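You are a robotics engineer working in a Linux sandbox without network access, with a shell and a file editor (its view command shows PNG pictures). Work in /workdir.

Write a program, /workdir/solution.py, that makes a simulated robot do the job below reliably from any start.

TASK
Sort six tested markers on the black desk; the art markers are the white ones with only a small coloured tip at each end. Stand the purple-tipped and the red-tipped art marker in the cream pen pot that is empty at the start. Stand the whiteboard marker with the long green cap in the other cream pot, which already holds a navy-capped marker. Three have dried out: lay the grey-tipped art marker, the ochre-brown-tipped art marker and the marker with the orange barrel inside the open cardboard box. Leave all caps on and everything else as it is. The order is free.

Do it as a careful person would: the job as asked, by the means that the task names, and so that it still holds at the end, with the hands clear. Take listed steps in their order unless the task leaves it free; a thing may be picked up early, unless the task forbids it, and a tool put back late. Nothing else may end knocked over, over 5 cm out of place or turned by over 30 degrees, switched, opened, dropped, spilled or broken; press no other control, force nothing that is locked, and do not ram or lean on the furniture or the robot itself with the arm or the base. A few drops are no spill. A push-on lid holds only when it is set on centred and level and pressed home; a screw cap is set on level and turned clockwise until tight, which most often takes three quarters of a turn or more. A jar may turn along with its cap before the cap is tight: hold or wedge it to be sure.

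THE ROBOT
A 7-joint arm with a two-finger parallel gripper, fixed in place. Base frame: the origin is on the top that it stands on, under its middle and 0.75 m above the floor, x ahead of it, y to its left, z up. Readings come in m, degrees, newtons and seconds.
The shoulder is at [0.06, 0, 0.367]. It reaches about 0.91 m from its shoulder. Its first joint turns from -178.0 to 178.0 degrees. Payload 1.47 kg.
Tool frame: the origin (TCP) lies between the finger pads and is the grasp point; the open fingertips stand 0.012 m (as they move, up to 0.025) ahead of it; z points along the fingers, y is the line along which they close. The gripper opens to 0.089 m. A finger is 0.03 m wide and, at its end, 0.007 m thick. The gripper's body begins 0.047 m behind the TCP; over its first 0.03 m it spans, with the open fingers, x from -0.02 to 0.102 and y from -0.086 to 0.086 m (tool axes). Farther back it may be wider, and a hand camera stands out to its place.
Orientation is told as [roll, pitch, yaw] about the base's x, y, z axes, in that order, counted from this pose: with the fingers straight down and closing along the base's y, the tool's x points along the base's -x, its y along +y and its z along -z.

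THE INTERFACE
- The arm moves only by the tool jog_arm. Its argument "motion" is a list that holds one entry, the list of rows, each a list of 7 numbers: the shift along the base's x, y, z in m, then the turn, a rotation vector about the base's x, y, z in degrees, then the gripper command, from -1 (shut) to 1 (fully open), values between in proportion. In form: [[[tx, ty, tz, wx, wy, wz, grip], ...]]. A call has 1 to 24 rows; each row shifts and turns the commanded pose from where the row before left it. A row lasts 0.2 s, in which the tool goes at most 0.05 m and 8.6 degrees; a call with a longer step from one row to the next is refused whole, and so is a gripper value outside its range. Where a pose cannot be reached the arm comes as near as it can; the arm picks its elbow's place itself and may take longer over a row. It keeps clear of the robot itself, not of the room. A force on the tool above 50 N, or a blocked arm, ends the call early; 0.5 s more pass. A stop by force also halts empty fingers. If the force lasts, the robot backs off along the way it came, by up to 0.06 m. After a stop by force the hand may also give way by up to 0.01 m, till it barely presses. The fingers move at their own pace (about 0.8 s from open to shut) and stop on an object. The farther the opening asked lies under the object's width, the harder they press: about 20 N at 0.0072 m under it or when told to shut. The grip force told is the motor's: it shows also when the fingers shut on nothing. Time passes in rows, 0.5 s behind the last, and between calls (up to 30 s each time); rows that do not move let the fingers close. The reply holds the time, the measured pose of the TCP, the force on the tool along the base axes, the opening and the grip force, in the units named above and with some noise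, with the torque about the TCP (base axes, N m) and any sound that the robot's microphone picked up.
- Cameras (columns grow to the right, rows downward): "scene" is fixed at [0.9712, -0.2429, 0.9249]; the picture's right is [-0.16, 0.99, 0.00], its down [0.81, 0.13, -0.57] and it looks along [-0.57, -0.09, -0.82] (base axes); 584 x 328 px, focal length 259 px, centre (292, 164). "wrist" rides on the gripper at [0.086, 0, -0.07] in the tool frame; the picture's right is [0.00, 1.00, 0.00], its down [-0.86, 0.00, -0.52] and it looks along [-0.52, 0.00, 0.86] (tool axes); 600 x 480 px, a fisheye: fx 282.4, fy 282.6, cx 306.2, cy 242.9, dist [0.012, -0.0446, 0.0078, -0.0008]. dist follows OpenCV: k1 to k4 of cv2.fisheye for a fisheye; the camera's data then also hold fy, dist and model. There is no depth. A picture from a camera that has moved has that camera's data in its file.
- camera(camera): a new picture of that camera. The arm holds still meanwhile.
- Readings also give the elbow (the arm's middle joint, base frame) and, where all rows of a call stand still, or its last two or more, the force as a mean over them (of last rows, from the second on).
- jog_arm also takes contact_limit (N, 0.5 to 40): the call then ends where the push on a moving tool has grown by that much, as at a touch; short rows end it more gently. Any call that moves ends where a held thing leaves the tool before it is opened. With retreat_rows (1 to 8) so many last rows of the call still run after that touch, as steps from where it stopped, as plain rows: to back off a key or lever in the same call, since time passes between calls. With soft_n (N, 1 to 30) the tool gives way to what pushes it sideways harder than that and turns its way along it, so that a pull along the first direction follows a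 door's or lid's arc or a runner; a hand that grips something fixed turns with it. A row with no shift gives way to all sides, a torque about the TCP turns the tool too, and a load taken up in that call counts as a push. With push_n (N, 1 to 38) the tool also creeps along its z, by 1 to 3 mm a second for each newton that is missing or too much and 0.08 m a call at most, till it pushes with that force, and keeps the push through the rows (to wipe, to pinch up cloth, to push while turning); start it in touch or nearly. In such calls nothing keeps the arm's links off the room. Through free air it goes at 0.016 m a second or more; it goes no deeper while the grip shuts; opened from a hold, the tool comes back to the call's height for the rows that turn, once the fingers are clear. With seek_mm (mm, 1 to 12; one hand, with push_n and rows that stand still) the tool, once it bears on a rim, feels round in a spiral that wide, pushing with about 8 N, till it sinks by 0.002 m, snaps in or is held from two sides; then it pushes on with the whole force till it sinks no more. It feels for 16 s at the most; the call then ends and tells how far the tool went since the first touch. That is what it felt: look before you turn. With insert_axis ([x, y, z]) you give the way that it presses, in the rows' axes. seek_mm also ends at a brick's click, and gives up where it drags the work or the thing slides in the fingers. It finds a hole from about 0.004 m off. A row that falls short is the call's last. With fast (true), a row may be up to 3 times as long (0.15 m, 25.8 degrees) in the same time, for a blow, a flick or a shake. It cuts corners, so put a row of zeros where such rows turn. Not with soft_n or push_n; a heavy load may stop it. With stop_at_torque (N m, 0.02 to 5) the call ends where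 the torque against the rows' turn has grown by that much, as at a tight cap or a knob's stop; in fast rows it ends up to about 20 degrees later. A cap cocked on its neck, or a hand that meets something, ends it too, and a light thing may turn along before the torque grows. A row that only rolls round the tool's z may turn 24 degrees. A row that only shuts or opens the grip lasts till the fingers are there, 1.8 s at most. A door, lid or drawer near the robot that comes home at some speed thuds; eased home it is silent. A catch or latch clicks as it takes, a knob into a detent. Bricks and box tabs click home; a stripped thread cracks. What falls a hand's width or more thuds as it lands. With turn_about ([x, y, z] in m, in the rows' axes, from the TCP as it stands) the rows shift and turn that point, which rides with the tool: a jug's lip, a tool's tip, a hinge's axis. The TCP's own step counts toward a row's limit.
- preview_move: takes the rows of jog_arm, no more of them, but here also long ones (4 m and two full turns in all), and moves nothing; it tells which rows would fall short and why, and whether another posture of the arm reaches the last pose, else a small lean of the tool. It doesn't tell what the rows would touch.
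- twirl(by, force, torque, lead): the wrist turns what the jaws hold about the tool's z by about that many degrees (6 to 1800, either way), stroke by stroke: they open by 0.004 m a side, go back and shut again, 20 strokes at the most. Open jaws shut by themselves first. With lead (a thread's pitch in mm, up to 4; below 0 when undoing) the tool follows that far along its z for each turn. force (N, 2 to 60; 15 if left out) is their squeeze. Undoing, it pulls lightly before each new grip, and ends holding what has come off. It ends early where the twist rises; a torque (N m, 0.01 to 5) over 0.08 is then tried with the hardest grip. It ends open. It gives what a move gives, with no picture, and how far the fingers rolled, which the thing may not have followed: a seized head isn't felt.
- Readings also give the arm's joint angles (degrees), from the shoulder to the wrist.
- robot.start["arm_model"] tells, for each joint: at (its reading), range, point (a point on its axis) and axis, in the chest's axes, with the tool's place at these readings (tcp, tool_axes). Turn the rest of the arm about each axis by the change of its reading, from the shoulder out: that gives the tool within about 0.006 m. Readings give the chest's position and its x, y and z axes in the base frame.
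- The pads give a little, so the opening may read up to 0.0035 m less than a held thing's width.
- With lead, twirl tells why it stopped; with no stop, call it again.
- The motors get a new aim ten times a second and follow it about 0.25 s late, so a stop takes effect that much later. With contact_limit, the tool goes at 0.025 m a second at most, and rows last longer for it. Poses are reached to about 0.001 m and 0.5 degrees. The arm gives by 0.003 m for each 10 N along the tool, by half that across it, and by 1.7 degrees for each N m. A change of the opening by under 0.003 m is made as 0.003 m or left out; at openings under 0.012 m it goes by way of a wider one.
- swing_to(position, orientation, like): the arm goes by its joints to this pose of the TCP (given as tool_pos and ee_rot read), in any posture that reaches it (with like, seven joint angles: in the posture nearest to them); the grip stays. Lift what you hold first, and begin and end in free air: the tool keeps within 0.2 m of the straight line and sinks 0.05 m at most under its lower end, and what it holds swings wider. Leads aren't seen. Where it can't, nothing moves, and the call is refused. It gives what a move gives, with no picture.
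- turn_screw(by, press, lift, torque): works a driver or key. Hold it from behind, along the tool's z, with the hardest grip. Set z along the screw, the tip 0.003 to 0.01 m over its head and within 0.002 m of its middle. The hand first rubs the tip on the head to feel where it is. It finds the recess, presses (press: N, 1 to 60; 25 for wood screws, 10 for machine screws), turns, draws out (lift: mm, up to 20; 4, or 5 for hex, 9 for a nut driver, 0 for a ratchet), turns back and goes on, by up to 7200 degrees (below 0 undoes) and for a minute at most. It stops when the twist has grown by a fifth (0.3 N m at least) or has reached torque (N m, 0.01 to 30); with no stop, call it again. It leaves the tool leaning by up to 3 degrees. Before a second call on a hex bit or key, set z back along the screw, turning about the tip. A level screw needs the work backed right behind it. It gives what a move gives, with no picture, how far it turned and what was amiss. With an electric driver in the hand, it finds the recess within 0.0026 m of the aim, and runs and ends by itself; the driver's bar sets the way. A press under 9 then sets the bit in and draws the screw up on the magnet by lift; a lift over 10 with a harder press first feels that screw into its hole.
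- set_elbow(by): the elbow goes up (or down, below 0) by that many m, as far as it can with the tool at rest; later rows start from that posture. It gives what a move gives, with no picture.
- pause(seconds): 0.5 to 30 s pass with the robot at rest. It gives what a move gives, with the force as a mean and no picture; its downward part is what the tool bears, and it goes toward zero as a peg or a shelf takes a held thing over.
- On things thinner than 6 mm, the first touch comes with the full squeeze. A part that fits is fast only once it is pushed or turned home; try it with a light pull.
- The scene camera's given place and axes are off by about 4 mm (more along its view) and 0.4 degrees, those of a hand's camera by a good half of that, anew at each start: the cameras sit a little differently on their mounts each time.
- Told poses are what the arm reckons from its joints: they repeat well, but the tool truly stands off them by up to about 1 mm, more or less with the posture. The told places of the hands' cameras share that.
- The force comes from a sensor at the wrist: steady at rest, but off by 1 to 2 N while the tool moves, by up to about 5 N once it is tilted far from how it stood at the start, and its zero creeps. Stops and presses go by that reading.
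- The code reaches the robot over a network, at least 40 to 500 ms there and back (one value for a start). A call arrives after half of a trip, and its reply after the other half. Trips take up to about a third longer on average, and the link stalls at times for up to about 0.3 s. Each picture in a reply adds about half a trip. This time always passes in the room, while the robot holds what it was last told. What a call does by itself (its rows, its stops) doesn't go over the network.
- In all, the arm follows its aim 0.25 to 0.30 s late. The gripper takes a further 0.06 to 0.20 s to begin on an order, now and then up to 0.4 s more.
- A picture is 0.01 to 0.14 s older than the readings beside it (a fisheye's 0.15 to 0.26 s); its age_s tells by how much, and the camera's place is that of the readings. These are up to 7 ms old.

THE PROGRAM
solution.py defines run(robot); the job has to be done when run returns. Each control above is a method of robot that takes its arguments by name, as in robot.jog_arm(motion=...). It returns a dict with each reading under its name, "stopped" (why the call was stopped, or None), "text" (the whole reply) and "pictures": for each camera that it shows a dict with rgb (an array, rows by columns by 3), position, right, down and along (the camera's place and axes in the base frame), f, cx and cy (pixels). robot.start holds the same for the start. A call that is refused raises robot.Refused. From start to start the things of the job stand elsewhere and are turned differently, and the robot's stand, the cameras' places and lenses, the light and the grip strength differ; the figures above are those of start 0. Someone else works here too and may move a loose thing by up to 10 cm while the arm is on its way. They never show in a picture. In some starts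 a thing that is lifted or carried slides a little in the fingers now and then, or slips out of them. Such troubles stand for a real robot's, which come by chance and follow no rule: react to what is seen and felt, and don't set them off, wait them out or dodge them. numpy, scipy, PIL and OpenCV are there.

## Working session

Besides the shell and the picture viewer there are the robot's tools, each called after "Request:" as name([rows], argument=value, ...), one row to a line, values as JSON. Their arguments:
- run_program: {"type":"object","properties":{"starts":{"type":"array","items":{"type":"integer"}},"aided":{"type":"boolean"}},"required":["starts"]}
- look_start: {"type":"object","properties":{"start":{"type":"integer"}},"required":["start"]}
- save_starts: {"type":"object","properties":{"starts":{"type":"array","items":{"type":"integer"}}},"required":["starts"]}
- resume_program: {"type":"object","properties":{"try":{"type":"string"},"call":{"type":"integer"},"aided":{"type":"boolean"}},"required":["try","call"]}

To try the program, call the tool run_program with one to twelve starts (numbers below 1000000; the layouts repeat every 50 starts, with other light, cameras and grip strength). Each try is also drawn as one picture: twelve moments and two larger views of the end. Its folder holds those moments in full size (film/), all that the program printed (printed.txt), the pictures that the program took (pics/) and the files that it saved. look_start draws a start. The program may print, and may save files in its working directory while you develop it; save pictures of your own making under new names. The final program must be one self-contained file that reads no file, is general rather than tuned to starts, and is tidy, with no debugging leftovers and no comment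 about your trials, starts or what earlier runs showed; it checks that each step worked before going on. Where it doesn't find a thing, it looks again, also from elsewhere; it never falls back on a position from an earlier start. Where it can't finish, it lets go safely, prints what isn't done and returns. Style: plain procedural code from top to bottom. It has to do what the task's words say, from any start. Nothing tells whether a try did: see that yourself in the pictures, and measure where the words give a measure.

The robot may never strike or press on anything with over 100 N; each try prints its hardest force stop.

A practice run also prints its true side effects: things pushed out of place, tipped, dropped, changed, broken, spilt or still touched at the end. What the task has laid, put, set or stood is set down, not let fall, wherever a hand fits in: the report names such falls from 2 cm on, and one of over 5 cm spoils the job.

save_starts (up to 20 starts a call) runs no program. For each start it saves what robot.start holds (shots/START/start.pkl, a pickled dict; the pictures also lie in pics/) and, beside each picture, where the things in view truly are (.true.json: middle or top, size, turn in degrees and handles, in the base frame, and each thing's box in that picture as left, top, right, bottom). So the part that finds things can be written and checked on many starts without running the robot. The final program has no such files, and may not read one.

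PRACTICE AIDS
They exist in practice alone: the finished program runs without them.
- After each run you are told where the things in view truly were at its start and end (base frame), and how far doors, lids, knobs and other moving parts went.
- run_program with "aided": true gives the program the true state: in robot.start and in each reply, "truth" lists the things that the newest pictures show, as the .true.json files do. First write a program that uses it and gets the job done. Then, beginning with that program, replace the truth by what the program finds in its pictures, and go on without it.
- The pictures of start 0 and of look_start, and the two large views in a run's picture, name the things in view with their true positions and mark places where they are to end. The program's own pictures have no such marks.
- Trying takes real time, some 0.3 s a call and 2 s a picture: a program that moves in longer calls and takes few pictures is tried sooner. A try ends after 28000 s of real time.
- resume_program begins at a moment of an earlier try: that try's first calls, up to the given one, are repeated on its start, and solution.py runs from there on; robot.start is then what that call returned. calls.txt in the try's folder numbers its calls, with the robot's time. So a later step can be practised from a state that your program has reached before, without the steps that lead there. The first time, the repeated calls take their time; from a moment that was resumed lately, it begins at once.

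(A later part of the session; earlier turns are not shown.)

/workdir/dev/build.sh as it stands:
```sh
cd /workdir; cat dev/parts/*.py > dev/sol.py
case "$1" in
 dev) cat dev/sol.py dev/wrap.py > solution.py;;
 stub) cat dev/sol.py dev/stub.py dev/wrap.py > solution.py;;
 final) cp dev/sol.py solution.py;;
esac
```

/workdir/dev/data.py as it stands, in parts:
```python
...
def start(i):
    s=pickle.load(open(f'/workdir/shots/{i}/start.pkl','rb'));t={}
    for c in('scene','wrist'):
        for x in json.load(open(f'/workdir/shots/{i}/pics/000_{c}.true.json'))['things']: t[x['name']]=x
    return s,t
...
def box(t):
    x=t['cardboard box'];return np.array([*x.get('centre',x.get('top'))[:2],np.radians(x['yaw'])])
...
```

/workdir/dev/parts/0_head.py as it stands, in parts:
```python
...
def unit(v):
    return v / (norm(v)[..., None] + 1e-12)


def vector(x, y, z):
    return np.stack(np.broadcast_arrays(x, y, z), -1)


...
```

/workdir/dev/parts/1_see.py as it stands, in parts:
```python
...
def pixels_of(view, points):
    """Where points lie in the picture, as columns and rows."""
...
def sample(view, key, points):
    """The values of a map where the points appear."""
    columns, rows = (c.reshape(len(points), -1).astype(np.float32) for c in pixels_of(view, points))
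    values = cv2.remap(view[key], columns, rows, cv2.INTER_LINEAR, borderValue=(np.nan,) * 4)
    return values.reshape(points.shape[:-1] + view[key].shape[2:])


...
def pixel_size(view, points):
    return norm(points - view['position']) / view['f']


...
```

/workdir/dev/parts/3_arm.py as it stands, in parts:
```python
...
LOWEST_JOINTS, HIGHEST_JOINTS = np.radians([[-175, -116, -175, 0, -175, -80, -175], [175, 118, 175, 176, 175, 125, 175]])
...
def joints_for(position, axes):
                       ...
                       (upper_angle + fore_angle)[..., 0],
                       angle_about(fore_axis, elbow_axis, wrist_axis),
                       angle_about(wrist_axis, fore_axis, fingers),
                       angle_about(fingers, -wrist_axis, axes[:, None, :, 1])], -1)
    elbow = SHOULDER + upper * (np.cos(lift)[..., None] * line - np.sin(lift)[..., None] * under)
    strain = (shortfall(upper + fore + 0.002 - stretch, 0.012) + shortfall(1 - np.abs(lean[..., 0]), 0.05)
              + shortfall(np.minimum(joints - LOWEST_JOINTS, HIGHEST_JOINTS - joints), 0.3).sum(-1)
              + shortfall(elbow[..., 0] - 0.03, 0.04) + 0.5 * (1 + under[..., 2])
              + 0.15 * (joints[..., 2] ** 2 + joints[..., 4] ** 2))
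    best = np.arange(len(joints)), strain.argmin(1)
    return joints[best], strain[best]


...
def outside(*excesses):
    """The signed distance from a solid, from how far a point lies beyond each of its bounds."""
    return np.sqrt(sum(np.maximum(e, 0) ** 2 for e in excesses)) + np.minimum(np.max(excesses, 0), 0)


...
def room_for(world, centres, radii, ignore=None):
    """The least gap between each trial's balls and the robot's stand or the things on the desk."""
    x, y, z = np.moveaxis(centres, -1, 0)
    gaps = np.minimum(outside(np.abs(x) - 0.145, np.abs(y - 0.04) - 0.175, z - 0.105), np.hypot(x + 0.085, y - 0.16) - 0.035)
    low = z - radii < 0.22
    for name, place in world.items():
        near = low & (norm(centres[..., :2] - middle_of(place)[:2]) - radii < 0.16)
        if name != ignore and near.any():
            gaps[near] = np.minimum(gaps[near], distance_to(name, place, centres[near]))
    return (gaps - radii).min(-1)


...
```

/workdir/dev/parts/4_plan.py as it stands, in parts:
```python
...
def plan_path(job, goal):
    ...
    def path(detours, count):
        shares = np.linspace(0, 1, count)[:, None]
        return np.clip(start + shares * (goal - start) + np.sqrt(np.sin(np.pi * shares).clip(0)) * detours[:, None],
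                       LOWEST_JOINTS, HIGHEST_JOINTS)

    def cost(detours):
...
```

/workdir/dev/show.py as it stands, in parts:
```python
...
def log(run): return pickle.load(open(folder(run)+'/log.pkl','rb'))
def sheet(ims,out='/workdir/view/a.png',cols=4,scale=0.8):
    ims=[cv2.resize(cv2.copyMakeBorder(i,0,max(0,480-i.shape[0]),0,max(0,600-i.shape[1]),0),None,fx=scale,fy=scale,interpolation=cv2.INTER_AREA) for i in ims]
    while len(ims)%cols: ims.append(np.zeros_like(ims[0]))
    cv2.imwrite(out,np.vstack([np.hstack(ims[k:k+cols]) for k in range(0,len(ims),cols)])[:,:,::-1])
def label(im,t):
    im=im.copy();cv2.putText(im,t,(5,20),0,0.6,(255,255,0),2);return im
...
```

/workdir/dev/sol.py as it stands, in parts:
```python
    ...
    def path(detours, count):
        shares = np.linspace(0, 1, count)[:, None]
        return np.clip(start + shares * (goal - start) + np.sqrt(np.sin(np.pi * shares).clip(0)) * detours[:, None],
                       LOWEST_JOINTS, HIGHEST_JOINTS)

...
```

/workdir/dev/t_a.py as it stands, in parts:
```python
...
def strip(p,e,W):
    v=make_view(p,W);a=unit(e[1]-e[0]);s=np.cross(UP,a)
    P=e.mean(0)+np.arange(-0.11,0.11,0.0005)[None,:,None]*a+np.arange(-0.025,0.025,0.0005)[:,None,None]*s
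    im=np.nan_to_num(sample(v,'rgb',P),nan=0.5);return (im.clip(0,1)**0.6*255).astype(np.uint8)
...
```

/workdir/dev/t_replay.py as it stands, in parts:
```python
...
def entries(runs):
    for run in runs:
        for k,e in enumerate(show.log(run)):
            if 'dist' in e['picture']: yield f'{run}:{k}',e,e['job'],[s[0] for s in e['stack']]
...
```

```bash
cd /workdir && cat dev/wrap.py dev/t_plan.py dev/t_replay.py dev/tr.sh dev/show.py dev/at.py dev/t_held.py; ls; ls dev
```

```text
# ================= development wrapper (not part of the final program)
import pickle as _pk, time as _time, copy as _copy, traceback as _tb
np.set_printoptions(precision=3, suppress=True, linewidth=220)
_KEY={'purple':'purple-tipped art marker','red':'red-tipped art marker','brown':'brown-tipped art marker','grey':'grey-tipped art marker','green':'green-capped Fernsteep whiteboard marker','orange':'orange permanent marker','empty pot':'front pen pot','navy pot':'back pen pot','box':'cardboard box'}
_F=open('trace.txt','w')
_D={'log':[],'truth':{},'stack':[],'job':None}
class _Robot:
    def __init__(s,r): s.r=r;s.start=r.start;s.Refused=r.Refused;s.n=0;s.note(r.start)
    def note(s,x):
        for t in x.get('truth') or []:
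            if 'centre' in t:
                o=_D['truth'].get(t['name']);j=_D['job']
                if o and j and t['name'] in _KEY.values() and t['name']!=_KEY.get(j['held']) and norm(np.subtract(o['centre'],t['centre']))>0.008:_p('MOVED',t['name'],o['centre'],t['centre'],o.get('yaw'),t.get('yaw'),t.get('tilt'))
                _D['truth'][t['name']]=t
    def __getattr__(s,k):
        def call(**kw):
            s.n+=1
            try: x=getattr(s.r,k)(**kw)
            except s.Refused as e: _p('REFUSED',k,str(e)[:300]);raise
            s.note(x);job=_D['job']
            if k=='camera':
                _D['log'].append(dict(call=s.n,stack=list(_D['stack']),picture=x['pictures'][kw['camera']],truth=x.get('truth'),job=_copy.deepcopy({a:({c:d for c,d in b.items() if c!='pictures'} if a=='reading' else b) for a,b in job.items() if a!='robot'})))
                _p('picture',len(_D['log'])-1,kw['camera'])
            elif k=='swing_to':
                d=np.array(x['joint angles'])-kw['like']
                _p('swing',np.array(x['tool_pos']),np.round(x['joint angles']),'w %.4f'%x['gripper_width'],'OFF %s'%np.round(d) if np.abs(d).max()>12 else '','STOP '+x['stopped'][:90] if x['stopped'] else '')
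            elif k=='jog_arm':
                _p('jog',np.array(x['tool_pos']),np.round(x['joint angles']),'w %.4f'%x['gripper_width'],'F',np.array(x['wrist_force']),'STOP '+x['stopped'][:90] if x['stopped'] else '','REACH' if 'reach' in x['text'] else '')
            elif k=='preview_move' and 'fall short' in x['text']:_p('PREVIEW',x['text'][:400])
            if k!='camera':
                for l in x['text'].split('\n'):
                    if 'sound' in l or 'heard' in l or 'thud' in l:_p('SOUND',l)
            return x
        return call
def _p(*a):
    j=_D['job'];_F.flush();print('%3d %5.1f'%(j['robot'].n,j['reading']['clock']) if j else '',' '*len(_D['stack']),*a,file=_F)
def _short(v):
    if isinstance(v,dict):return '.'
    if isinstance(v,np.ndarray):return str(np.round(v,3).tolist()) if v.size<8 else 'arr'
    if isinstance(v,(tuple,list)):return '('+', '.join(_short(x) for x in v)+')'
    if isinstance(v,float):return '%.3f'%v
    return str(v)
def _err(job,n):
    t=_D['truth'].get(_KEY.get(n))
    if not t or n not in job['world']:return ''
    w=job['world'][n];c=np.array(t['centre'])
    if n in MARKERS:
        if job['held']==n:w=carried(*tool_pose(job),job['in hand'])
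        a=unit(w[1]-w[0]);m=w.mean(0)-a*{'green':0.005,'orange':0.0028}.get(n,0)
        return 'ERR mm %s yaw %.1f tilt %.0f/%s'%(np.round(1e3*(m-c),1),(np.degrees(np.arctan2(a[1],a[0]))-t['yaw'])%180-90,np.degrees(np.arccos(a[2])),t['tilt'])
    return 'ERR mm %s'%np.round(1e3*(w[:2]-c[:2]),1)+(' yaw %.1f'%((np.degrees(w[2])-t['yaw']+90)%180-90) if n=='box' else '')
def _wrap(fname,enter):
    f=globals()[fname]
    def g(*a,**k):
        if isinstance(a[0],dict) and 'robot' in a[0]:_D['job']=a[0]
        names=[x for x in a if isinstance(x,str)]
        if enter:_p('>',fname,*names)
        _D['stack'].append((fname,*names))
        try:r=f(*a,**k)
        finally:_D['stack'].pop()
        e=''
        if fname.startswith('note_'):e=_err(_D['job'],names[0] if names else _D['job']['held'])
        if fname in('marker_in','held_in'):_D['score']='%.2f'%r[1]
        elif fname=='containers_in':_D['score']=' '.join('%.2f'%c for _,c in r[:2])
        elif fname!='look_at':_p('<',fname,*names,_short(r),_D.pop('score','') if fname.startswith('note_') else '',e,_short(_D['job']['in hand']*1e3) if fname=='note_held' else '')
        return r
    globals()[fname]=g
for _n in 'find_containers find_markers check_inside hover_over rake_in pick_up put_down put_back find_again lower_onto sort_marker look_at'.split():_wrap(_n,True)
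for _n in 'note_container note_marker note_held note_cap note_inside still_in_line plan_grip plan_rest plan_rake marker_in held_in standing_in containers_in'.split():
    if _n in globals():_wrap(_n,False)
_run=run
def run(robot):
    t0=_time.time()
    try:_run(_Robot(robot))
    except Exception:print('CRASH',_tb.format_exc())
    finally:
        _F.close();_pk.dump(_D['log'],open('log.pkl','wb'));print('cpu %.0f real %.0f'%(_time.process_time(),_time.time()-t0))
import sys,time;sys.path.insert(0,'/workdir/dev')
from sol import *;import sol,data
np.set_printoptions(precision=2,suppress=True,linewidth=220)
def navy(t):
    p=data.pot(t,'back');a=np.radians(t['back pen pot']['yaw']+40);d=level(a)
    f=np.array([*p,0.008])-0.028*d;return np.array([f,f+0.14*unit(0.0635*d+0.105*UP)])
def mkjob(i):
    s,t=data.start(i)
    w={'empty pot':data.pot(t,'front'),'navy pot':data.pot(t,'back'),'box':data.box(t),'navy':navy(t)}
    for n in GOALS:w[n]=data.ends(t,n)
    job={'world':w,'reading':s,'held':None,'opening':0.089,'inside':{}}
    job['fence']=fence_round([SHOULDER]+[middle_of(p) for p in w.values()])
    return job
if __name__=='__main__':
  q=RANDOM.uniform([-1,-0.3,-0.5,0.6,-1,-0.5,-2.5],[1,1,0.5,2.5,1,1.8,2.5],(500,7));_,_,p,R=chain_of(q)
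  t0=time.time();q2,c=joints_for(p,R);_,_,p2,R2=chain_of(q2);print('ik',time.time()-t0,np.percentile(norm(p-p2),[50,90,99]),np.abs(R-R2).max((1,2))[c<14].max(),np.percentile(c,[50,90,99]))
  for i in map(int,sys.argv[1:]):
    job=mkjob(i);w=job['world'];print('start',i)
    for n in sorted(GOALS,key=lambda n:norm(middle_of(w[n])[:2]-SHOULDER[:2])):
        t0=time.time();g=GOALS[n];way,grip,c=plan_grip(job,n,g)
        if c>FEASIBLE:
            r,rc=plan_rake(job,n);print('   cost %.0f rake'%c,r*[57.3,1e3,1e3],'%.1f'%rc);w[n]=w[n]-r[2]*rake_pose(n,w[n],0,0)[2];way,grip,c=plan_grip(job,n,g)
        p,R=grip_pose(n,w[n][::way],grip[None]);job['in hand']=((w[n]-p[0])@R[0]);t1=time.time()
        st,c2=plan_rest(job,n,g);p2,R2,l=rest_pose(job,n,g,job['in hand'][None],st[None]);w[n]=carried(p2[0],R2[0],job['in hand']);job['inside'][n]=g
        sc=[1e3,1e3,57.3,1e3]+([1e3,1e3] if g in POTS else [57.3])
        print('  %-6s %2d'%(n,way),np.round(grip*[57.3,1e3,57.3]),'%.1f'%c,np.round(np.degrees(joints_for(p,R)[0][0])),'|',np.round(st*sc),'%.1f'%c2,np.round(np.degrees(joints_for(p2,R2)[0][0])),'%.1fs %.1fs'%(t1-t0,time.time()-t1))
"""Replay detectors on logged pictures: python dev/t_replay.py what run run ..."""
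import sys;sys.path.insert(0,'dev')
from sol import *
import show,copy
np.set_printoptions(precision=1,suppress=True,linewidth=200)
KEY={'purple':'purple-tipped art marker','red':'red-tipped art marker','brown':'brown-tipped art marker','grey':'grey-tipped art marker','green':'green-capped Fernsteep whiteboard marker','orange':'orange permanent marker','empty pot':'front pen pot','navy pot':'back pen pot','box':'cardboard box'}
def truth(e,n):
    for t in e['truth'] or []:
        if t['name']==KEY[n] and 'centre' in t:return t
def merr(e,n,w):
    t=truth(e,n)
    if t is None or w is None:return None
    a=unit(w[1]-w[0]);m=w.mean(0)-a*{'green':0.005,'orange':0.0028}.get(n,0)
    return 1e3*(m-t['centre'])
def entries(runs):
    for run in runs:
        for k,e in enumerate(show.log(run)):
            if 'dist' in e['picture']: yield f'{run}:{k}',e,e['job'],[s[0] for s in e['stack']]
if __name__=='__main__':
  what=sys.argv[1]
  for tag,e,job,st in entries(sys.argv[2:]):
    if what=='orange':
        t=truth(e,'orange')
        if t is None:continue
        if job['held']=='orange':
            w,s=held_in(make_view(e['picture'],job['white']),'orange',*tool_pose(job),job['in hand']);print(tag,'held %.2f'%s,merr(e,'orange',carried(*tool_pose(job),w)))
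        elif ('check_inside',) [0] in st and e['stack'][-2][-1]=='box':
            w,s=marker_in(view_past_hand(job,e['picture']),'orange',job['world']['box'],0.1,BOX_FLOOR,(0,-0.3,0.3));print(tag,'box %.2f'%s,merr(e,'orange',w))
        elif 'find_markers' in st and t['centre'][2]<0.01 or e['stack'][-1]==('hover_over','orange') and t['centre'][2]<0.01:
            w,s=marker_in(view_past_hand(job,e['picture']),'orange',np.array(t['centre']),0.2);print(tag,'desk %.2f'%s,merr(e,'orange',w))
    if what=='box':
        t=truth(e,'box')
        if t is None or 'box' not in job['world'] or not (any(s[-1]=='box' for s in e['stack'][-2:])):continue
        if job['reading']['tool_pos'][2]<0.07:continue
        f=boxes_in(view_past_hand(job,e['picture']),job['world']['box'],0.14)
        if f:print(tag,st[-1],job['held'],'%.2f'%f[0][1],1e3*(f[0][0][:2]-t['centre'][:2]),'%.1f'%((np.degrees(f[0][0][2])-t['yaw']+90)%180-90))
# sh dev/tr.sh RUN START FROM TO
awk -v a=$3 -v b=$4 '$1>=a && $1<=b' /workdir/runs/$(printf %03d $1)_start$2/trace.txt | grep -v -E 'picture|> look_at|MOVED (pink|navy|teal|yellow)' | sed 's/  */ /g;s/\. / /g;s/\.\]/]/g;s/the force on the tool changed.*//' | cut -c1-150
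import sys,pickle,glob,cv2,numpy as np
def folder(run):
    r,_,s=str(run).partition('.')
    return sorted(glob.glob(f'/workdir/runs/{int(r):03d}_start{s or "*"}'))[0]
def log(run): return pickle.load(open(folder(run)+'/log.pkl','rb'))
def sheet(ims,out='/workdir/view/a.png',cols=4,scale=0.8):
    ims=[cv2.resize(cv2.copyMakeBorder(i,0,max(0,480-i.shape[0]),0,max(0,600-i.shape[1]),0),None,fx=scale,fy=scale,interpolation=cv2.INTER_AREA) for i in ims]
    while len(ims)%cols: ims.append(np.zeros_like(ims[0]))
    cv2.imwrite(out,np.vstack([np.hstack(ims[k:k+cols]) for k in range(0,len(ims),cols)])[:,:,::-1])
def label(im,t):
    im=im.copy();cv2.putText(im,t,(5,20),0,0.6,(255,255,0),2);return im
if __name__=='__main__':
    ims=[];C={}
    for a in sys.argv[1:]:
        if ':' in a: r,a=a.split(':');L=C.setdefault(r,None) or log(r);C[r]=L
        e=L[int(a)];ims.append(label(e['picture']['rgb'],r+':'+a+' '+' '.join(e['stack'][-1])))
    sheet(ims,cols=3 if len(ims)<=6 else 4,scale=1 if len(ims)<=6 else 0.8)
"""python dev/at.py RUN.START:call call ... -> view/a.png"""
import sys;sys.path.insert(0,'/workdir/dev')
import show
ims=[]
for a in sys.argv[1:]:
    if ':' in a: r,a=a.split(':');L=show.log(r)
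    e=min(L,key=lambda e:abs(e['call']-int(a)));ims.append(show.label(e['picture']['rgb'],f"{r}:{e['call']} "+' '.join(e['stack'][-1])))
show.sheet(ims,cols=3 if len(ims)<=6 else 4,scale=0.9 if len(ims)<=6 else 0.7)
from t_replay import *
def fit(view,name,position,axes,expected,bounds):
    along = unit(expected[1] - expected[0])
    pivot = expected[0] + dot([0, 0, 0.018] - expected[0], along) * along
    def ends_for(changes):
        slide, turn, sink, aside = changes.T
        ends = expected - pivot + slide[:, None, None] * along
        ends = ends @ Rotation.from_rotvec(np.outer(turn, [0, -1, 0])).as_matrix()
        return ends + pivot + sink[:, None, None] * np.cross(along, [0, 1, 0]) + aside[:, None, None] * [0, 1, 0]
    def cost(changes):
        ends = carried(position, axes, ends_for(changes))
        return (0.05 * norm(changes / [0.03, 0.3, 0.006, 0.01])- marker_score(view, name, ends) - 0.3 * tip_score(view, name, ends))
    bounds=np.array(bounds)
    c,v=search(cost,-bounds,bounds,count=250)
    return ends_for(c[None])[0]-[0,c[3],0],-v,ends_for
res={}
for run in sys.argv[1:]:
    base=None
    for tag,e,job,st in entries([run]):
        n=job['held']
        if not n:base=None;continue
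        p,a=tool_pose(job);t=truth(e,n)
        if p[2]<0.08 or not t or (GOALS[n] in POTS and p[2]<0.2):continue
        if base is None:
            base=job['in hand']
            if n=='orange':base=min((base,turned_round(n,base)),key=lambda b:norm(merr(e,n,carried(p,a,b))))
        v=make_view(e['picture'],job['white'])
        ef=fit(v,n,p,a,base,[1e-5]*4)[2]
        for label,ch in (('none',[0,0,0,0]),('slide10',[0.01*RANDOM.choice([-1,1]),0,0,0]),('turn8',[0,0.14*RANDOM.choice([-1,1]),0,0]),('turn17',[0,0.3*RANDOM.choice([-1,1]),0,0])):
            prior=ef(np.array([ch]))[0]
            w0,s0,_=fit(v,n,p,a,prior,[0.004,0.015,0.002,0.004]);w1,s1,_=fit(v,n,p,a,prior,[0.04,0.6,0.003,0.004])
            res.setdefault((GOALS[n] in POTS,n=='orange',label),[]).append((s1-s0,s0,1e3*norm(w0-base).max(),1e3*norm(w1-base).max(),1e3*norm(merr(e,n,carried(p,a,base))),1e3*norm(merr(e,n,carried(p,a,w0)))))
np.set_printoptions(precision=2)
for k in sorted(res):
    r=np.array(res[k]);print(k,len(r),'gain',np.percentile(r[:,0],[0,10,50,90,100]),'s0',np.percentile(r[:,1],[0,50]),'free err',np.percentile(r[:,3],[50,90,100]),*(['kin/tight',np.percentile(r[:,4],[50,100]),np.percentile(r[:,5],[50,100])] if k[2]=='none' else []))
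dev
pics
runs
shots
solution.py
start0
view
at.py
build.sh
data.py
exp1.py
kin0.py
mont.py
parts
show.py
sol.py
stub.py
t_a.py
t_held.py
t_log.py
t_o2.py
t_orange.py
t_plan.py
t_pots.py
t_replay.py
t_see1.py
t_see2.py
t_slide.py
t_stand.py
tr.sh
vlib.py
wrap.py
x1.py
x2.py
x3.py
xlib.py
```

View /workdir/start0/pics/000_scene.png

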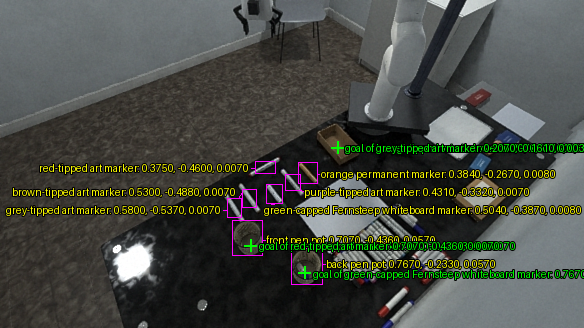

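```bash
cd /workdir && cp -r dev/parts dev/parts_v1 && python - <<'E'
import re
def sub(f,a,b,n=1):
    p='dev/parts/'+f;s=open(p).read();assert s.count(a)>=1,(f,a);open(p,'w').write(s.replace(a,b))
sub('3_arm.py',"+ 0.15 * (joints[..., 2] ** 2 + joints[..., 4] ** 2))","+ 0.15 * (joints[..., 2] ** 2 + joints[..., 4] ** 2) + joints[..., 2] ** 4 + (joints[..., 4] / 1.3) ** 4)")
sub('3_arm.py',"outside(np.abs(x) - 0.145, np.abs(y - 0.04) - 0.175, z - 0.105)","outside(np.abs(x) - 0.15, np.abs(y - 0.04) - 0.18, z - 0.11)")
sub('4_plan.py',"""        shares = np.linspace(0, 1, count)[:, None]
        return np.clip(start + shares * (goal - start) + np.sqrt(np.sin(np.pi * shares).clip(0)) * detours[:, None],
                       LOWEST_JOINTS, HIGHEST_JOINTS)
""","""        phase = np.linspace(0, np.pi, count)[:, None]
        straight = start + (1 - np.cos(phase)) / 2 * (goal - start)
        return straight + np.sin(phase) * (np.clip(straight + detours[:, None], LOWEST_JOINTS, HIGHEST_JOINTS) - straight)
""")
E
sh dev/build.sh; (python dev/t_plan.py $(seq 0 2 39) > /tmp/p0.txt &  python dev/t_plan.py $(seq 1 2 39) > /tmp/p1.txt; wait); cat /tmp/p0.txt | head -60
```

```text
ik 0.01122283935546875 [0. 0. 0.] 6.5146499306223404e-12 [0.14 0.77 3.09]
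start 0
  orange -1 [12. 73. -0.] 2.3 [ -59.   32.   17.  137.   16.   12. -106.] | [  2.  23. 180.   6.  19.] 2.1 [-30.  16. -11. 163. -17.  23. 113.] 2.4s 1.1s
  purple  1 [41. 26.  0.] 0.2 [ -8.  51. -16. 102. -31.  52. 140.] | [  4. -16.  60.   0.   7. -15.] 0.0 [-41.  58.  11.  86.  11. -13. 158.] 2.2s 1.2s
  red     1 [38. 21. -0.] 0.2 [-70.  48.   7. 139. -13. -43. -10.] | [-9. 10. 56.  0. -9.  8.] 0.0 [ -29.   55.  -10.   95.  -15.  -22. -159.] 2.2s 1.3s
  green   1 [29. 19.  2.] 3.0 [-17.  57. -14.  85. -21.  49. 125.] | [  4. -21.  24.   6.   3. -27.] 2.1 [ 16.  66. -40.  80. -52.  23. -62.] 2.3s 1.2s
  brown  -1 [21. 71.  1.] 3.0 [ -56.   71.    7.   57.   17.   58. -108.] | [  2. -15. 178.   8.   7.] 2.6 [ -2.  19. -32. 162. -28.  17. 133.] 2.3s 1.3s
  grey    1 [ 3. 70.  7.] 10.0 [-43.  83.  -4.  35.   0.  55.  92.] | [-2. 10.  0. 23. 19.] 5.0 [-42.  11.  -3. 162.  -4.  25.  97.] 2.4s 1.3s
start 2
  orange  1 [10. 69. -1.] 1.6 [ 20.  41.  -8. 115. -10.  28. 113.] | [ -1.  22. 181.   3. -14.] 1.5 [  16.   17.    5.  160.    4.   19. -121.] 2.4s 1.3s
  purple  1 [41. 22. -0.] 0.1 [ 35.  66. -16.  71. -24.  65. 131.] | [ 13.   3. 101.   0.  14.   1.] 0.0 [  22.   69.   -9.   65.   -8.   -1. -159.] 2.2s 1.5s
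  red     1 [39. 21.  0.] 0.2 [-12.  51.   3. 125.  -8. -35.  -3.] | [-16.  -0. 103.   0. -13.  -2.] 0.0 [  22.   63.   -9.   77.  -12.   -9. -158.] 2.3s 1.3s
  green   1 [28. 16.  2.] 2.2 [ 26.  81. -18.  40. -10.  69. 117.] | [ 19.  -9.  79.   2.  23. -14.] 1.5 [ 47.  81. -37.  49. -40.  21. -82.] 2.7s 1.6s
   cost 107 rake [19.96  6.91 79.92] 0.2
  brown  -1 [16. 75.  0.] 1.9 [  -4.   68.    4.   60.   16.   53. -102.] | [ -2. -19.   2.   3.   1.] 1.7 [ -11.   21.   30.  161.   28.    9. -149.] 4.7s 1.2s
   cost 477 rake [ 50.2    2.26 150.02] 3.2
  grey   -1 [11. 75.  1.] 3.4 [ -3.  69.   6.  60.   7.  53. -95.] | [ -1.   6.   1.  18. -16.] 3.2 [  18.   15.    4.  157.    4.   27. -118.] 4.9s 1.3s
start 4
  orange  1 [27. 70.  0.] 2.4 [ 37.  47. -20. 108. -18.  39. 127.] | [ 2. 21. -1.  2. 13.] 1.8 [-22.  19.   5. 160.  10.  31. 157.] 2.2s 1.1s
  purple  1 [40. 23. -0.] 0.1 [ 35.  66. -16.  72. -24.  64. 130.] | [  4.   2. 111.   0.   5.   3.] 0.0 [ 11.  63.   9.  76.  12.  -9. 158.] 2.3s 1.2s
  red     1 [44. 17. -1.] 0.4 [-13.  54.   5. 127.  -6. -44.  -6.] | [-17. -11. 114.   1. -18.  -7.] 0.2 [  9.  57.  10.  84.   8.  -6. 158.] 2.3s 1.3s
  green   1 [33. 22.  5.] 3.8 [ 26.  80. -12.  41. -22.  70. 124.] | [ 17. -14.  87.   7.  25.  -9.] 1.7 [  40.   77.  -25.   50.  -39.   19. -103.] 2.5s 1.3s
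   cost 117 rake [19.99  6.99 79.7 ] 0.2
  brown   1 [23. 62. -1.] 7.3 [ 13.  75.  -6.  49. -19.  64. 111.] | [ 2. 25. -2. 22. 17.] 6.6 [-27.  13.   8. 162.  17.  33. 150.] 4.8s 1.3s
   cost 490 rake [ 50.19   2.25 149.75] 3.2
  grey   -1 [-19.  85.   0.] 13.3 [ 11.  72.  -4.  54. -17.  59. -71.] | [  2.  12.  -2.  33. -27.] 13.7 [-30.  12.   0. 162.  28.  39. -52.] 5.1s 1.4s
start 6
  orange  1 [ 9. 70.  0.] 1.5 [ 19.  40.  -7. 116. -10.  26. 113.] | [-2. 21. -0.  2. 11.] 1.5 [ 40.  18.  -9. 160.  -4.  16. 118.] 2.2s 1.1s
  purple  1 [38. 23. -0.] 0.1 [ 34.  64. -15.  74. -23.  63. 130.] | [  2.   8. 110.   0.   1.   9.] 0.0 [ 11.  80.   8.  46.  10.   2. 159.] 2.4s 1.2s
  red     1 [39. 17. -0.] 0.3 [-11.  51.   2. 126.  -8. -36.  -2.] | [-14. -12. 109.   2. -16. -11.] 0.1 [  9.  71.  10.  61.   8.  -3. 160.] 2.4s 1.3s
  green   1 [31. 18.  3.] 3.1 [ 28.  82. -21.  40. -10.  69. 118.] | [ 18. -12.  83.   2.  23. -13.] 1.4 [ 44.  79. -32.  50. -39.  20. -91.] 2.4s 1.3s
   cost 107 rake [19.98  6.93 79.83] 0.2
  brown  -1 [12. 71.  0.] 1.7 [ -6.  68.   8.  62.   7.  51. -97.] | [  2. -20. 180.   2.  -3.] 1.6 [ 67.  23. -31. 162. -10.   3. 131.] 5.0s 1.2s
   cost 477 rake [ 50.2    2.25 149.93] 3.2
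  grey    1 [ 8. 74. -1.] 3.3 [ 6. 69. -3. 59. -7. 54. 99.] | [-1.  5. -0. 18. 15.] 3.1 [ 30.  16.  -2. 155.  -4.  26. 114.] 4.7s 1.4s
start 8
  orange  1 [16. 70. -0.] 1.7 [ 23.  42.  -9. 113. -17.  32. 121.] | [ 2. 21.  0.  2. 12.] 1.5 [-35.  18.  15. 160.  17.  20. 157.] 2.2s 1.1s
  purple  1 [40. 24. -0.] 0.1 [ 35.  65. -15.  73. -24.  64. 130.] | [ 14.  -8. 110.   0.  15.  -6.] 0.0 [ 10.  72.   9.  59.   9.  -0. 159.] 2.3s 1.1s
  red     1 [40. 22. -0.] 0.1 [-12.  51.   3. 125.  -8. -36.  -3.] | [-12.   2. 101.   0. -11.   1.] 0.0 [  19.   66.   -9.   71.  -13.   -7. -158.] 2.3s 1.2s
  green   1 [30. 26.  2.] 2.7 [ 27.  82. -20.  39. -10.  70. 117.] | [ 21.  -6.  83.  10.  23. -13.] 2.4 [ 47.  80. -39.  53. -35.  15. -87.] 2.4s 1.2s
   cost 108 rake [19.98  6.96 79.92] 0.2
  brown   1 [15. 70.  0.] 1.7 [ 12.  70. -10.  58.  -7.  54. 103.] | [  1. -22.  -2.   3. -13.] 1.5 [   6.   19.  -19.  161.  -17.   19. -157.] 4.8s 1.2s
   cost 478 rake [ 50.19   2.24 149.94] 3.2
  grey    1 [16. 73.  0.] 3.0 [  9.  69.  -3.  58. -16.  55. 108.] | [ 0.  5.  0. 17. 18.] 2.9 [-30.  15.   4. 158.  28.  29. 141.] 4.9s 1.4s
start 10
  orange -1 [10. 71.  0.] 1.6 [ -8.  31.  16. 140.   9.  10. -93.] | [  1. -20. 181.   2.  -7.] 1.5 [  -1.   18.   -7.  160.  -10.   13. -156.] 2.4s 1.2s
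  purple  1 [41. 24. -0.] 0.1 [ 39.  51. -12.  99. -32.  57. 143.] | [ 14.   4. 102.   0.  15.   3.] 0.0 [  22.   60.  -10.   83.  -12.  -11. -158.] 2.4s 1.2s
  red     1 [33. 24. -1.] 0.4 [-13.  43.   3. 142.  -5. -38.  -7.] | [-17.  -1. 106.   2. -13.  -1.] 0.1 [  23.   58.  -12.   93.  -13.  -27. -159.] 2.4s 1.3s
  green   1 [46. 26. -1.] 2.1 [ 38.  69. -17.  68. -25.  70. 132.] | [ 17. -15.  83.   8.  23. -10.] 1.9 [  51.   58.  -25.   79.  -32.   20. -104.] 2.4s 1.2s
  brown  -1 [-10.  79.  -1.] 1.8 [ 10.  63.  -6.  71.  -6.  47. -79.] | [-1. 20. -1.  1. -3.] 1.5 [-20.  19.  14. 160.  10.  10.   7.] 2.3s 1.3s
  grey   -1 [ 9. 74. -4.] 3.9 [ -4.  80.   9.  39.   0.  57. -93.] | [ -1.  -3. 181.  17.  -9.] 2.7 [   8.   14.  -12.  160.  -10.   18. -151.] 2.3s 1.4s
start 12
  orange  1 [10. 73. -0.] 1.5 [ 29.  31. -14. 137.  -9.  16. 116.] | [  2. -20.   2.   2. -10.] 1.5 [  -1.   18.   -6.  160.   -4.   16. -144.] 2.3s 1.1s
  purple  1 [40. 21. -0.] 0.2 [ 38.  51. -11. 100. -32.  56. 143.] | [ 10. -10. 104.   0.  12. -11.] 0.0 [  21.   48.  -12.  108.  -15.  -26. -159.] 2.4s 1.4s
  red     1 [39. 23.  0.] 0.3 [-12.  48.  -1. 143. -11. -49.  -2.] | [ -4.  14. 110.   1.  -2.  17.] 0.1 [  4.  48.  16. 111.   9. -28. 159.] 2.5s 1.3s
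  green   1 [43. 21.  3.] 2.8 [ 40.  65. -19.  76. -23.  63. 134.] | [ 17. -13.  84.   4.  24. -11.] 1.4 [  55.   60.  -31.   82.  -30.   15. -102.] 2.5s 1.3s
  brown  -1 [11. 72. -0.] 1.6 [ -6.  63.   8.  72.   6.  46. -96.] | [ -1.  19. 179.   1.   3.] 1.5 [ -29.   20.   20.  160.   10.    9. -158.] 2.4s 1.2s
  grey   -1 [13. 83. -4.] 4.1 [ -2.  80.   5.  39.   9.  57. -97.] | [ -2.  -4. 182.  17. -11.] 2.7 [  -4.   14.    0.  158.   -4.   25. -140.] 2.4s 1.3s
start 14
  grey   -1 [26. 58. -1.] 2.6 [ 71.  33.  -9. 130. -10.  42. 160.] | [ -2. -24.  -2.   5.  16.] 1.6 [  8.  84.   8.  40.   7.  27. -61.] 2.2s 1.2s
```

```bash
cd /workdir && cat /tmp/p0.txt /tmp/p1.txt | python -c "
import sys,re
for l in sys.stdin:
    if l.startswith('start'):s=l.strip()
    m=re.findall(r'\] ([\d.]+) \[',l)
    if m and max(map(float,m))>6:print(s,l.rstrip()[:190])
    if 'rake' in l and float(l.split()[1])<100:print(s,l.rstrip())
"
```

```text
start 0   grey    1 [ 3. 70.  7.] 10.0 [-43.  83.  -4.  35.   0.  55.  92.] | [-2. 10.  0. 23. 19.] 5.0 [-42.  11.  -3. 162.  -4.  25.  97.] 2.4s 1.3s
start 4   brown   1 [23. 62. -1.] 7.3 [ 13.  75.  -6.  49. -19.  64. 111.] | [ 2. 25. -2. 22. 17.] 6.6 [-27.  13.   8. 162.  17.  33. 150.] 4.8s 1.3s
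start 4   grey   -1 [-19.  85.   0.] 13.3 [ 11.  72.  -4.  54. -17.  59. -71.] | [  2.  12.  -2.  33. -27.] 13.7 [-30.  12.   0. 162.  28.  39. -52.] 5.1s 1.4s
start 32   grey    1 [ 5. 87.  7.] 10.5 [-44.  83.  -5.  35.   0.  55.  91.] | [  1.   6. 181.  24. -24.] 5.5 [-79.  13.  15. 162.  17.  29. -88.] 2.4s 1.4s
start 38   brown   1 [11. 57.  0.] 6.8 [-38.  67.  -7.  63.  -6.  51.  99.] | [ -2.  10. 178.  17. -16.] 5.8 [ -76.   13.    2.  163.   -0.   24. -122.] 2.3s 1.2s
start 38   grey    1 [ 4. 75.  7.] 11.2 [-44.  83.  -4.  35.   0.  55.  91.] | [  2. -12. 181.  26. -20.] 6.2 [ -59.   11.   -3.  161.  -10.   28. -105.] 2.4s 1.3s
start 13   orange -1 [ 9. 73.  0.] 9.3 [ 34.  53.  -6.  90.  -5.  43. 124.] | [  2.  16. 179.  32. -18.] 9.3 [27. 79. -3. 41.  0. 40. 72.] 2.3s 1.3s
start 27   brown  -1 [11. 74. -0.] 6.6 [ 44.  67.   6.  64.   6.  49. -92.] | [ -1. -17.   1.  24.  -6.] 6.5 [  35.   13.   12.  161.   17.   17. -129.] 2.2s 1.2s
start 27    cost 21 rake [17.46  6.97 71.23] 0.2
start 27   grey    1 [ 4. 82.  0.] 14.1 [ 51.  67.   1.  62.  -7.  51. 101.] | [  1. -28. 181.  39. -13.] 14.0 [  53.   11.   -0.  156.    0.   27. -107.] 4.9s 1.4s
```

```bash
cd /workdir && grep -A8 -E "start (27|13|3|15|23|18)$" /tmp/p1.txt /tmp/p0.txt | grep -E "start|orange|brown|grey" | cut -c12-190; python - <<'E'
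import sys;sys.path.insert(0,'dev')
import data,numpy as np
for i in (4,27,3,15,18,23,0,32,38,13):
    s,t=data.start(i);print(i,np.round(data.box(t),3))
E
python dev/mont.py 2>&1 | head -3; sed -n 1,30p dev/mont.py; cat dev/data.py
```

```text
:start 3
-  orange  1 [34. 58. -1.] 3.1 [ 31.  48. -10. 102. -31.  49. 138.] | [  1. -22.   2.   3. -12.] 1.7 [ -15.   21.   17.  161.   28.   32. -150.] 2.2s 1.2s
-  brown   1 [25. 63.  0.] 3.8 [ 15.  74.  -9.  51. -18.  61. 112.] | [ 2. 14.  2. 10. -9.] 3.1 [ -13.   17.   25.  162.   28.   24. -143.] 5.0s 1.2s
-  grey    1 [22. 72.  0.] 5.5 [ 13.  72.  -8.  55. -17.  58. 110.] | [  1. -13.   2.  23. -20.] 5.1 [  24.   13.   -5.  162.   28.   35. -133.] 4.8s 1.4s
:start 13
-  grey   -1 [13. 61. -2.] 4.3 [ 66.  31.  -5. 133.  -4.  29. 155.] | [ -0.  12. 178.  13. -18.] 3.7 [31. 81. -8. 40.  0. 38. 78.] 2.4s 1.2s
-  brown  -1 [16. 59.  1.] 5.6 [ 63.  36.  -8. 123. -10.  35. 155.] | [  1. -28. 182.  19. -29.] 4.8 [31. 85. -8. 39. -0. 24. 78.] 2.5s 1.3s
-  orange -1 [ 9. 73.  0.] 9.3 [ 34.  53.  -6.  90.  -5.  43. 124.] | [  2.  16. 179.  32. -18.] 9.3 [27. 79. -3. 41.  0. 40. 72.] 2.3s 1.3s
:start 15
-  orange -1 [26. 67. -0.] 2.6 [ -19.   43.   21.  117.   28.   26. -119.] | [  2.  20. 181.   2.  11.] 1.7 [  1.  18.   4. 161.   4.  29. 159.] 2.2s 1.1s
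-  brown  -1 [27. 69.  0.] 2.6 [ -12.   72.   13.   56.   17.   58. -108.] | [  2. -23. 181.   3. -14.] 1.8 [  23.   19.  -10.  161.  -28.   29. -156.] 4.9s 1.2s
-  grey    1 [27. 78.  0.] 3.4 [ 16.  74. -11.  53. -18.  60. 112.] | [ 2.  4.  1. 16. 17.] 2.7 [ -8.  16.   6. 160.   4.  36. 150.] 5.0s 1.4s
:start 23
-  orange  1 [34. 61. -1.] 3.2 [ 31.  49. -10. 102. -31.  50. 138.] | [  1. -22.   2.   3. -11.] 1.7 [ -31.   21.   14.  161.   28.   33. -154.] 2.1s 1.1s
-  brown  -1 [30. 64.  0.] 3.8 [ -15.   74.   15.   53.   18.   60. -110.] | [  2.  16. 181.   9.  -6.] 2.8 [ -44.   19.   30.  162.   28.   26. -151.] 4.9s 1.2s
-  grey   -1 [22. 76. -2.] 5.3 [ -10.   68.   11.   63.   15.   51. -106.] | [  2. -11. 182.  22. -20.] 4.6 [ -17.   13.   14.  163.   17.   33. -127.] 5.0s 1.3s
:start 27
-  orange  1 [16. 67. -1.] 2.0 [ 80.  35. -12. 127. -17.  27. 129.] | [ -1. -19. 181.   3.   1.] 1.8 [  11.   21.   31.  161.   28.    9. -147.] 2.4s 1.4s
-  brown  -1 [11. 74. -0.] 6.6 [ 44.  67.   6.  64.   6.  49. -92.] | [ -1. -17.   1.  24.  -6.] 6.5 [  35.   13.   12.  161.   17.   17. -129.] 2.2s 1.2s
-  grey    1 [ 4. 82.  0.] 14.1 [ 51.  67.   1.  62.  -7.  51. 101.] | [  1. -28. 181.  39. -13.] 14.0 [  53.   11.   -0.  156.    0.   27. -107.] 4.9s 1.4s
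-start 29
:start 18
-  orange -1 [26. 71.  1.] 2.4 [ -16.   43.   19.  116.   29.   28. -118.] | [ -2. -21.   1.   2.  12.] 1.5 [ 12.  18.   5. 160.  10.  29. 157.] 2.5s 1.4s
-  brown  -1 [26. 68.  0.] 2.4 [ -12.   72.   12.   57.   17.   57. -107.] | [ -1.  23.  -2.   3. -15.] 1.6 [  41.   20.  -15.  160.  -17.   29. -158.] 4.9s 1.3s
-  grey   -1 [22. 69. -1.] 3.2 [ -10.   69.   10.   61.   16.   53. -106.] | [ 1. -4.  1. 16. 19.] 2.7 [  5.  15.   3. 161.  17.  33. 141.] 5.1s 1.4s
4 [ 0.224 -0.047 -0.105]
27 [0.222 0.184 2.775]
3 [ 0.223  0.092 -0.925]
15 [0.23  0.011 0.332]
18 [ 0.23   0.053 -2.688]
23 [ 0.238  0.028 -1.222]
0 [ 0.207 -0.161  0.716]
32 [ 0.164 -0.167  0.14 ]
38 [ 0.135 -0.19   0.908]
13 [0.791 0.349 2.391]
Traceback (most recent call last):
  File "/workdir/dev/mont.py", line 4, in <module>
    cam=sys.argv[1]; ids=list(map(int,sys.argv[3:])); ims=[]
import pickle,sys,cv2,numpy as np
def load(i): return pickle.load(open(f'/workdir/shots/{i}/start.pkl','rb'))
if __name__=='__main__':
    cam=sys.argv[1]; ids=list(map(int,sys.argv[3:])); ims=[]
    for i in ids:
        im=load(i)['pictures'][cam]['rgb'][:,:,::-1].copy()
        cv2.putText(im,str(i),(5,20),0,0.7,(0,255,255),2); ims.append(im)
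    while len(ims)%3: ims.append(np.zeros_like(ims[0]))
    cv2.imwrite(sys.argv[2],np.vstack([np.hstack(ims[k:k+3]) for k in range(0,len(ims),3)]))
import json,pickle,numpy as np
def start(i):
    s=pickle.load(open(f'/workdir/shots/{i}/start.pkl','rb'));t={}
    for c in('scene','wrist'):
        for x in json.load(open(f'/workdir/shots/{i}/pics/000_{c}.true.json'))['things']: t[x['name']]=x
    return s,t
KEY={'purple':'purple-tipped art marker','red':'red-tipped art marker','brown':'brown-tipped art marker','grey':'grey-tipped art marker','green':'green-capped Fernsteep whiteboard marker','orange':'orange permanent marker'}
EXT={'green':(-0.061,0.071),'orange':(-0.0705,0.076)}
def ends(t,k):
    x=t[KEY[k]];a=np.radians(x['yaw']);d=np.array([-np.sin(a),np.cos(a),0]);lo,hi=EXT.get(k,(-0.0755,0.0755))
    return np.array([x['centre']+lo*d,x['centre']+hi*d])
def box(t):
    x=t['cardboard box'];return np.array([*x.get('centre',x.get('top'))[:2],np.radians(x['yaw'])])
def pot(t,n): return np.array(t[n+' pen pot']['centre'][:2])
```

```bash
cd /workdir && grep -n -E "> (put_down|lower_onto|check_inside).*box|picture" runs/009_start4/trace.txt | head -60 | cut -c1-100; cat runs/009_start4/printed.txt; ls runs/009_start4 runs/009_start4/film
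```

```text
2:  2   1.2   picture 0 scene
3:  4   2.7   picture 1 wrist
6:  8   8.8    picture 2 wrist
11: 12  15.4    picture 3 wrist
16: 16  19.2    picture 4 wrist
23: 20  24.4    picture 5 wrist
32: 24  29.1    picture 6 wrist
47: 30  42.2     picture 7 wrist
55: 34  49.8   > put_down box
59: 38  56.5     picture 8 wrist
64: 38  56.5    > lower_onto box
66: 42  61.5      picture 9 wrist
70: 45  65.3      picture 10 wrist
78: 50  70.7     picture 11 wrist
82: 50  70.7    > lower_onto box
84: 54  75.8      picture 12 wrist
88: 57  79.5      picture 13 wrist
97: 62  86.4     picture 14 wrist
101: 62  86.4    > lower_onto box
103: 66  93.2      picture 15 wrist
107: 69  96.7      picture 16 wrist
113: 73 102.8      picture 17 wrist
120: 78 108.6     picture 18 wrist
124: 78 108.6    > lower_onto box
127: 83 114.4      picture 19 wrist
131: 86 118.0      picture 20 wrist
137: 90 124.1      picture 21 wrist
145: 96 138.3     picture 22 wrist
155:101 151.4      picture 23 wrist
159:104 155.2      picture 24 wrist
164:108 161.3      picture 25 wrist
177:115 169.8      picture 26 wrist
193:120 177.8     picture 27 wrist
201:124 185.2   > put_down box
205:128 192.1     picture 28 wrist
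210:128 192.1    > lower_onto box
212:132 197.6      picture 29 wrist
216:135 201.7      picture 30 wrist
222:139 207.8      picture 31 wrist
229:141 210.9   > check_inside orange box
233:146 215.6     picture 32 wrist
244:151 225.2     picture 33 wrist
258:160 243.0     picture 34 wrist
264:164 251.0      picture 35 wrist
268:167 255.8      picture 36 wrist
282:176 275.0     picture 37 wrist
294:181 284.2     picture 38 wrist
306:189 298.2     picture 39 wrist
314:193 306.8      picture 40 wrist
318:196 312.3      picture 41 wrist
332:205 331.1     picture 42 wrist
346:210 340.3     picture 43 wrist
358:218 354.3     picture 44 wrist
366:222 362.8      picture 45 wrist
370:225 367.6      picture 46 wrist
387:234 387.3     picture 47 wrist
402:239 397.2     picture 48 wrist
420:250 418.3      picture 49 wrist
432:255 427.8     picture 50 wrist
440:259 435.3   > put_down box
cpu 73 real 784
runs/009_start4:
calls.txt
film
film.png
log.pkl
pics
printed.txt
solution.py
trace.txt

runs/009_start4/film:
00_0s.png
01_34s.png
02_60s.png
03_92s.png
04_117s.png
05_169s.png
06_212s.png
07_298s.png
08_375s.png
09_518s.png
10_611s.png
11_682s.png
```

```bash
cd /workdir && cat > dev/t_standbox.py <<'E'
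from t_replay import *
ims=[]
for a in sys.argv[1:]:
    r,k=a.split(':');e=show.log(r)[int(k)];p=e['picture'];im=p['rgb'].copy()
    for z,col in((0,(0,255,0)),(0.02,(255,255,0)),(0.105,(255,0,0))):
        c=np.array([[0.145,-0.135,z],[0.145,0.215,z],[-0.145,0.215,z],[-0.145,-0.135,z],[0.145,-0.135,z]])
        for A,B in zip(c,c[1:]):
            P=np.linspace(A,B,40);u,v=pixels_of(p,P)
            for x,y in zip(u,v):cv2.circle(im,(int(x),int(y)),1,col,-1)
    im=(255*(im/255.)**0.55).astype(np.uint8)
    ims.append(show.label(im,a))
show.sheet(ims,cols=3,scale=1)
E
python dev/t_standbox.py 9.4:0 2 2>/dev/null; python dev/t_standbox.py 9.4:0 9.4:2 9.4:8 9.4:28 9.4:29 9.4:32
```

```text
(no output)
```

View /workdir/view/a.png

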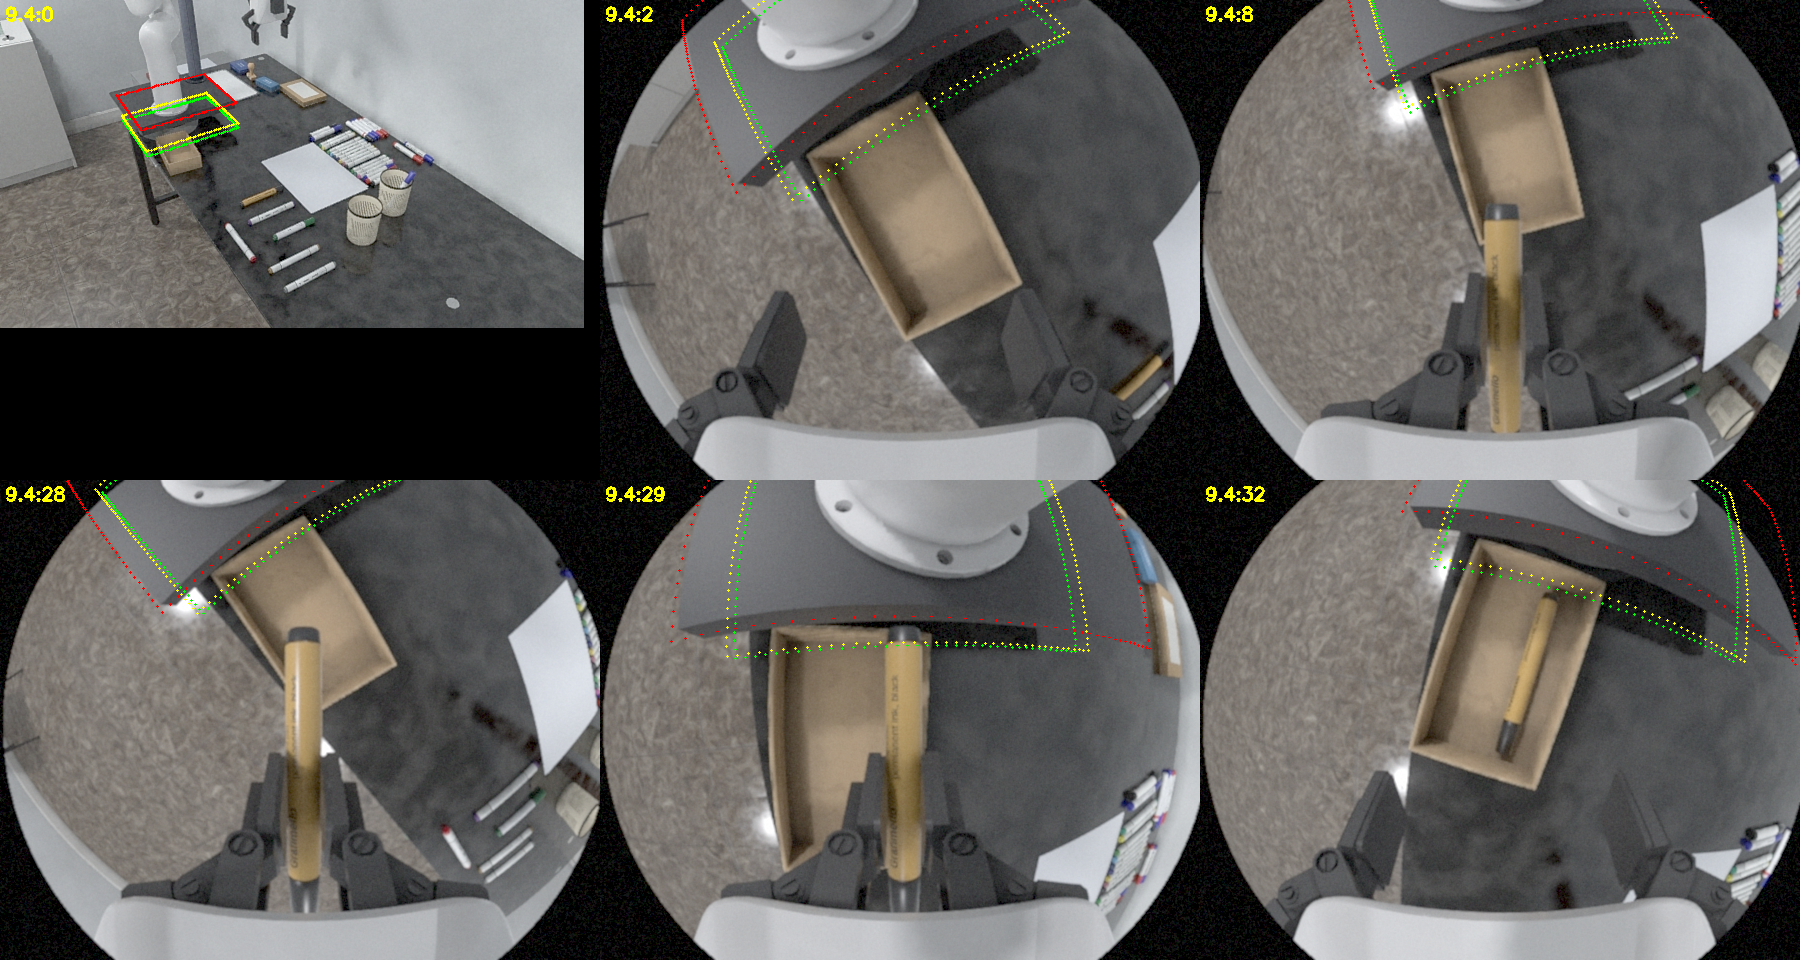

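```bash
cd /workdir && cat > dev/t_plate.py <<'E'
from t_replay import *
xs=np.arange(0.125,0.16,0.001);zs=np.arange(0.07,0.12,0.001)
tot=np.zeros((len(zs),len(xs)));n=0
for tag,e,job,st in entries(sys.argv[1:]):
    p=e['picture'];c=p['position']
    if not(0.15<c[0]<0.45 and c[2]>0.13):continue
    v=dict(p,light=cv2.GaussianBlur(p['rgb'].astype(np.float32).mean(2),(0,0),0.7))
    X,Z=np.meshgrid(xs,zs);P=vector(X.reshape(-1,1),np.linspace(-0.1,0.18,30),Z.reshape(-1,1))
    u,w=pixels_of(p,P[len(P)//2]);ok=(w>8)&(w<400)&(np.hypot(u-p['cx'],w-p['cy'])<285)
    if ok.sum()<12:continue
    P=P[:,ok];d=unit(np.cross([0,1,0],P-c))*pixel_size(p,P)[...,None]*1.2;d*=np.sign(d[...,2:]-d[...,:1])
    s=np.nanmedian(sample(v,'light',P+d)-sample(v,'light',P-d),1).reshape(tot.shape)
    tot+=np.nan_to_num(s/np.nanmax(np.abs(s)));n+=1
i,j=np.unravel_index(tot.argmax(),tot.shape);print(n,xs[j],zs[i],tot.max()/n)
cv2.imwrite('view/a.png',cv2.resize(np.uint8(128+127*tot/np.abs(tot).max()),None,fx=10,fy=10,interpolation=0))
E
for r in 9.4 9.6 9.11 9.17 9.27 9.32 8.2; do python dev/t_plate.py $r 2>/dev/null; done
```

```text
33 0.139 0.07200000000000001 0.5250722742216154
11 0.14 0.10300000000000004 0.7904191342267123
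13 0.14700000000000002 0.11000000000000004 0.5643813134385989
4 0.14100000000000001 0.10700000000000004 0.8226371258497238
16 0.138 0.10200000000000004 0.6290210457518697
9 0.139 0.07500000000000001 0.7516827224236395
20 0.138 0.10400000000000004 0.6856173530220986
```

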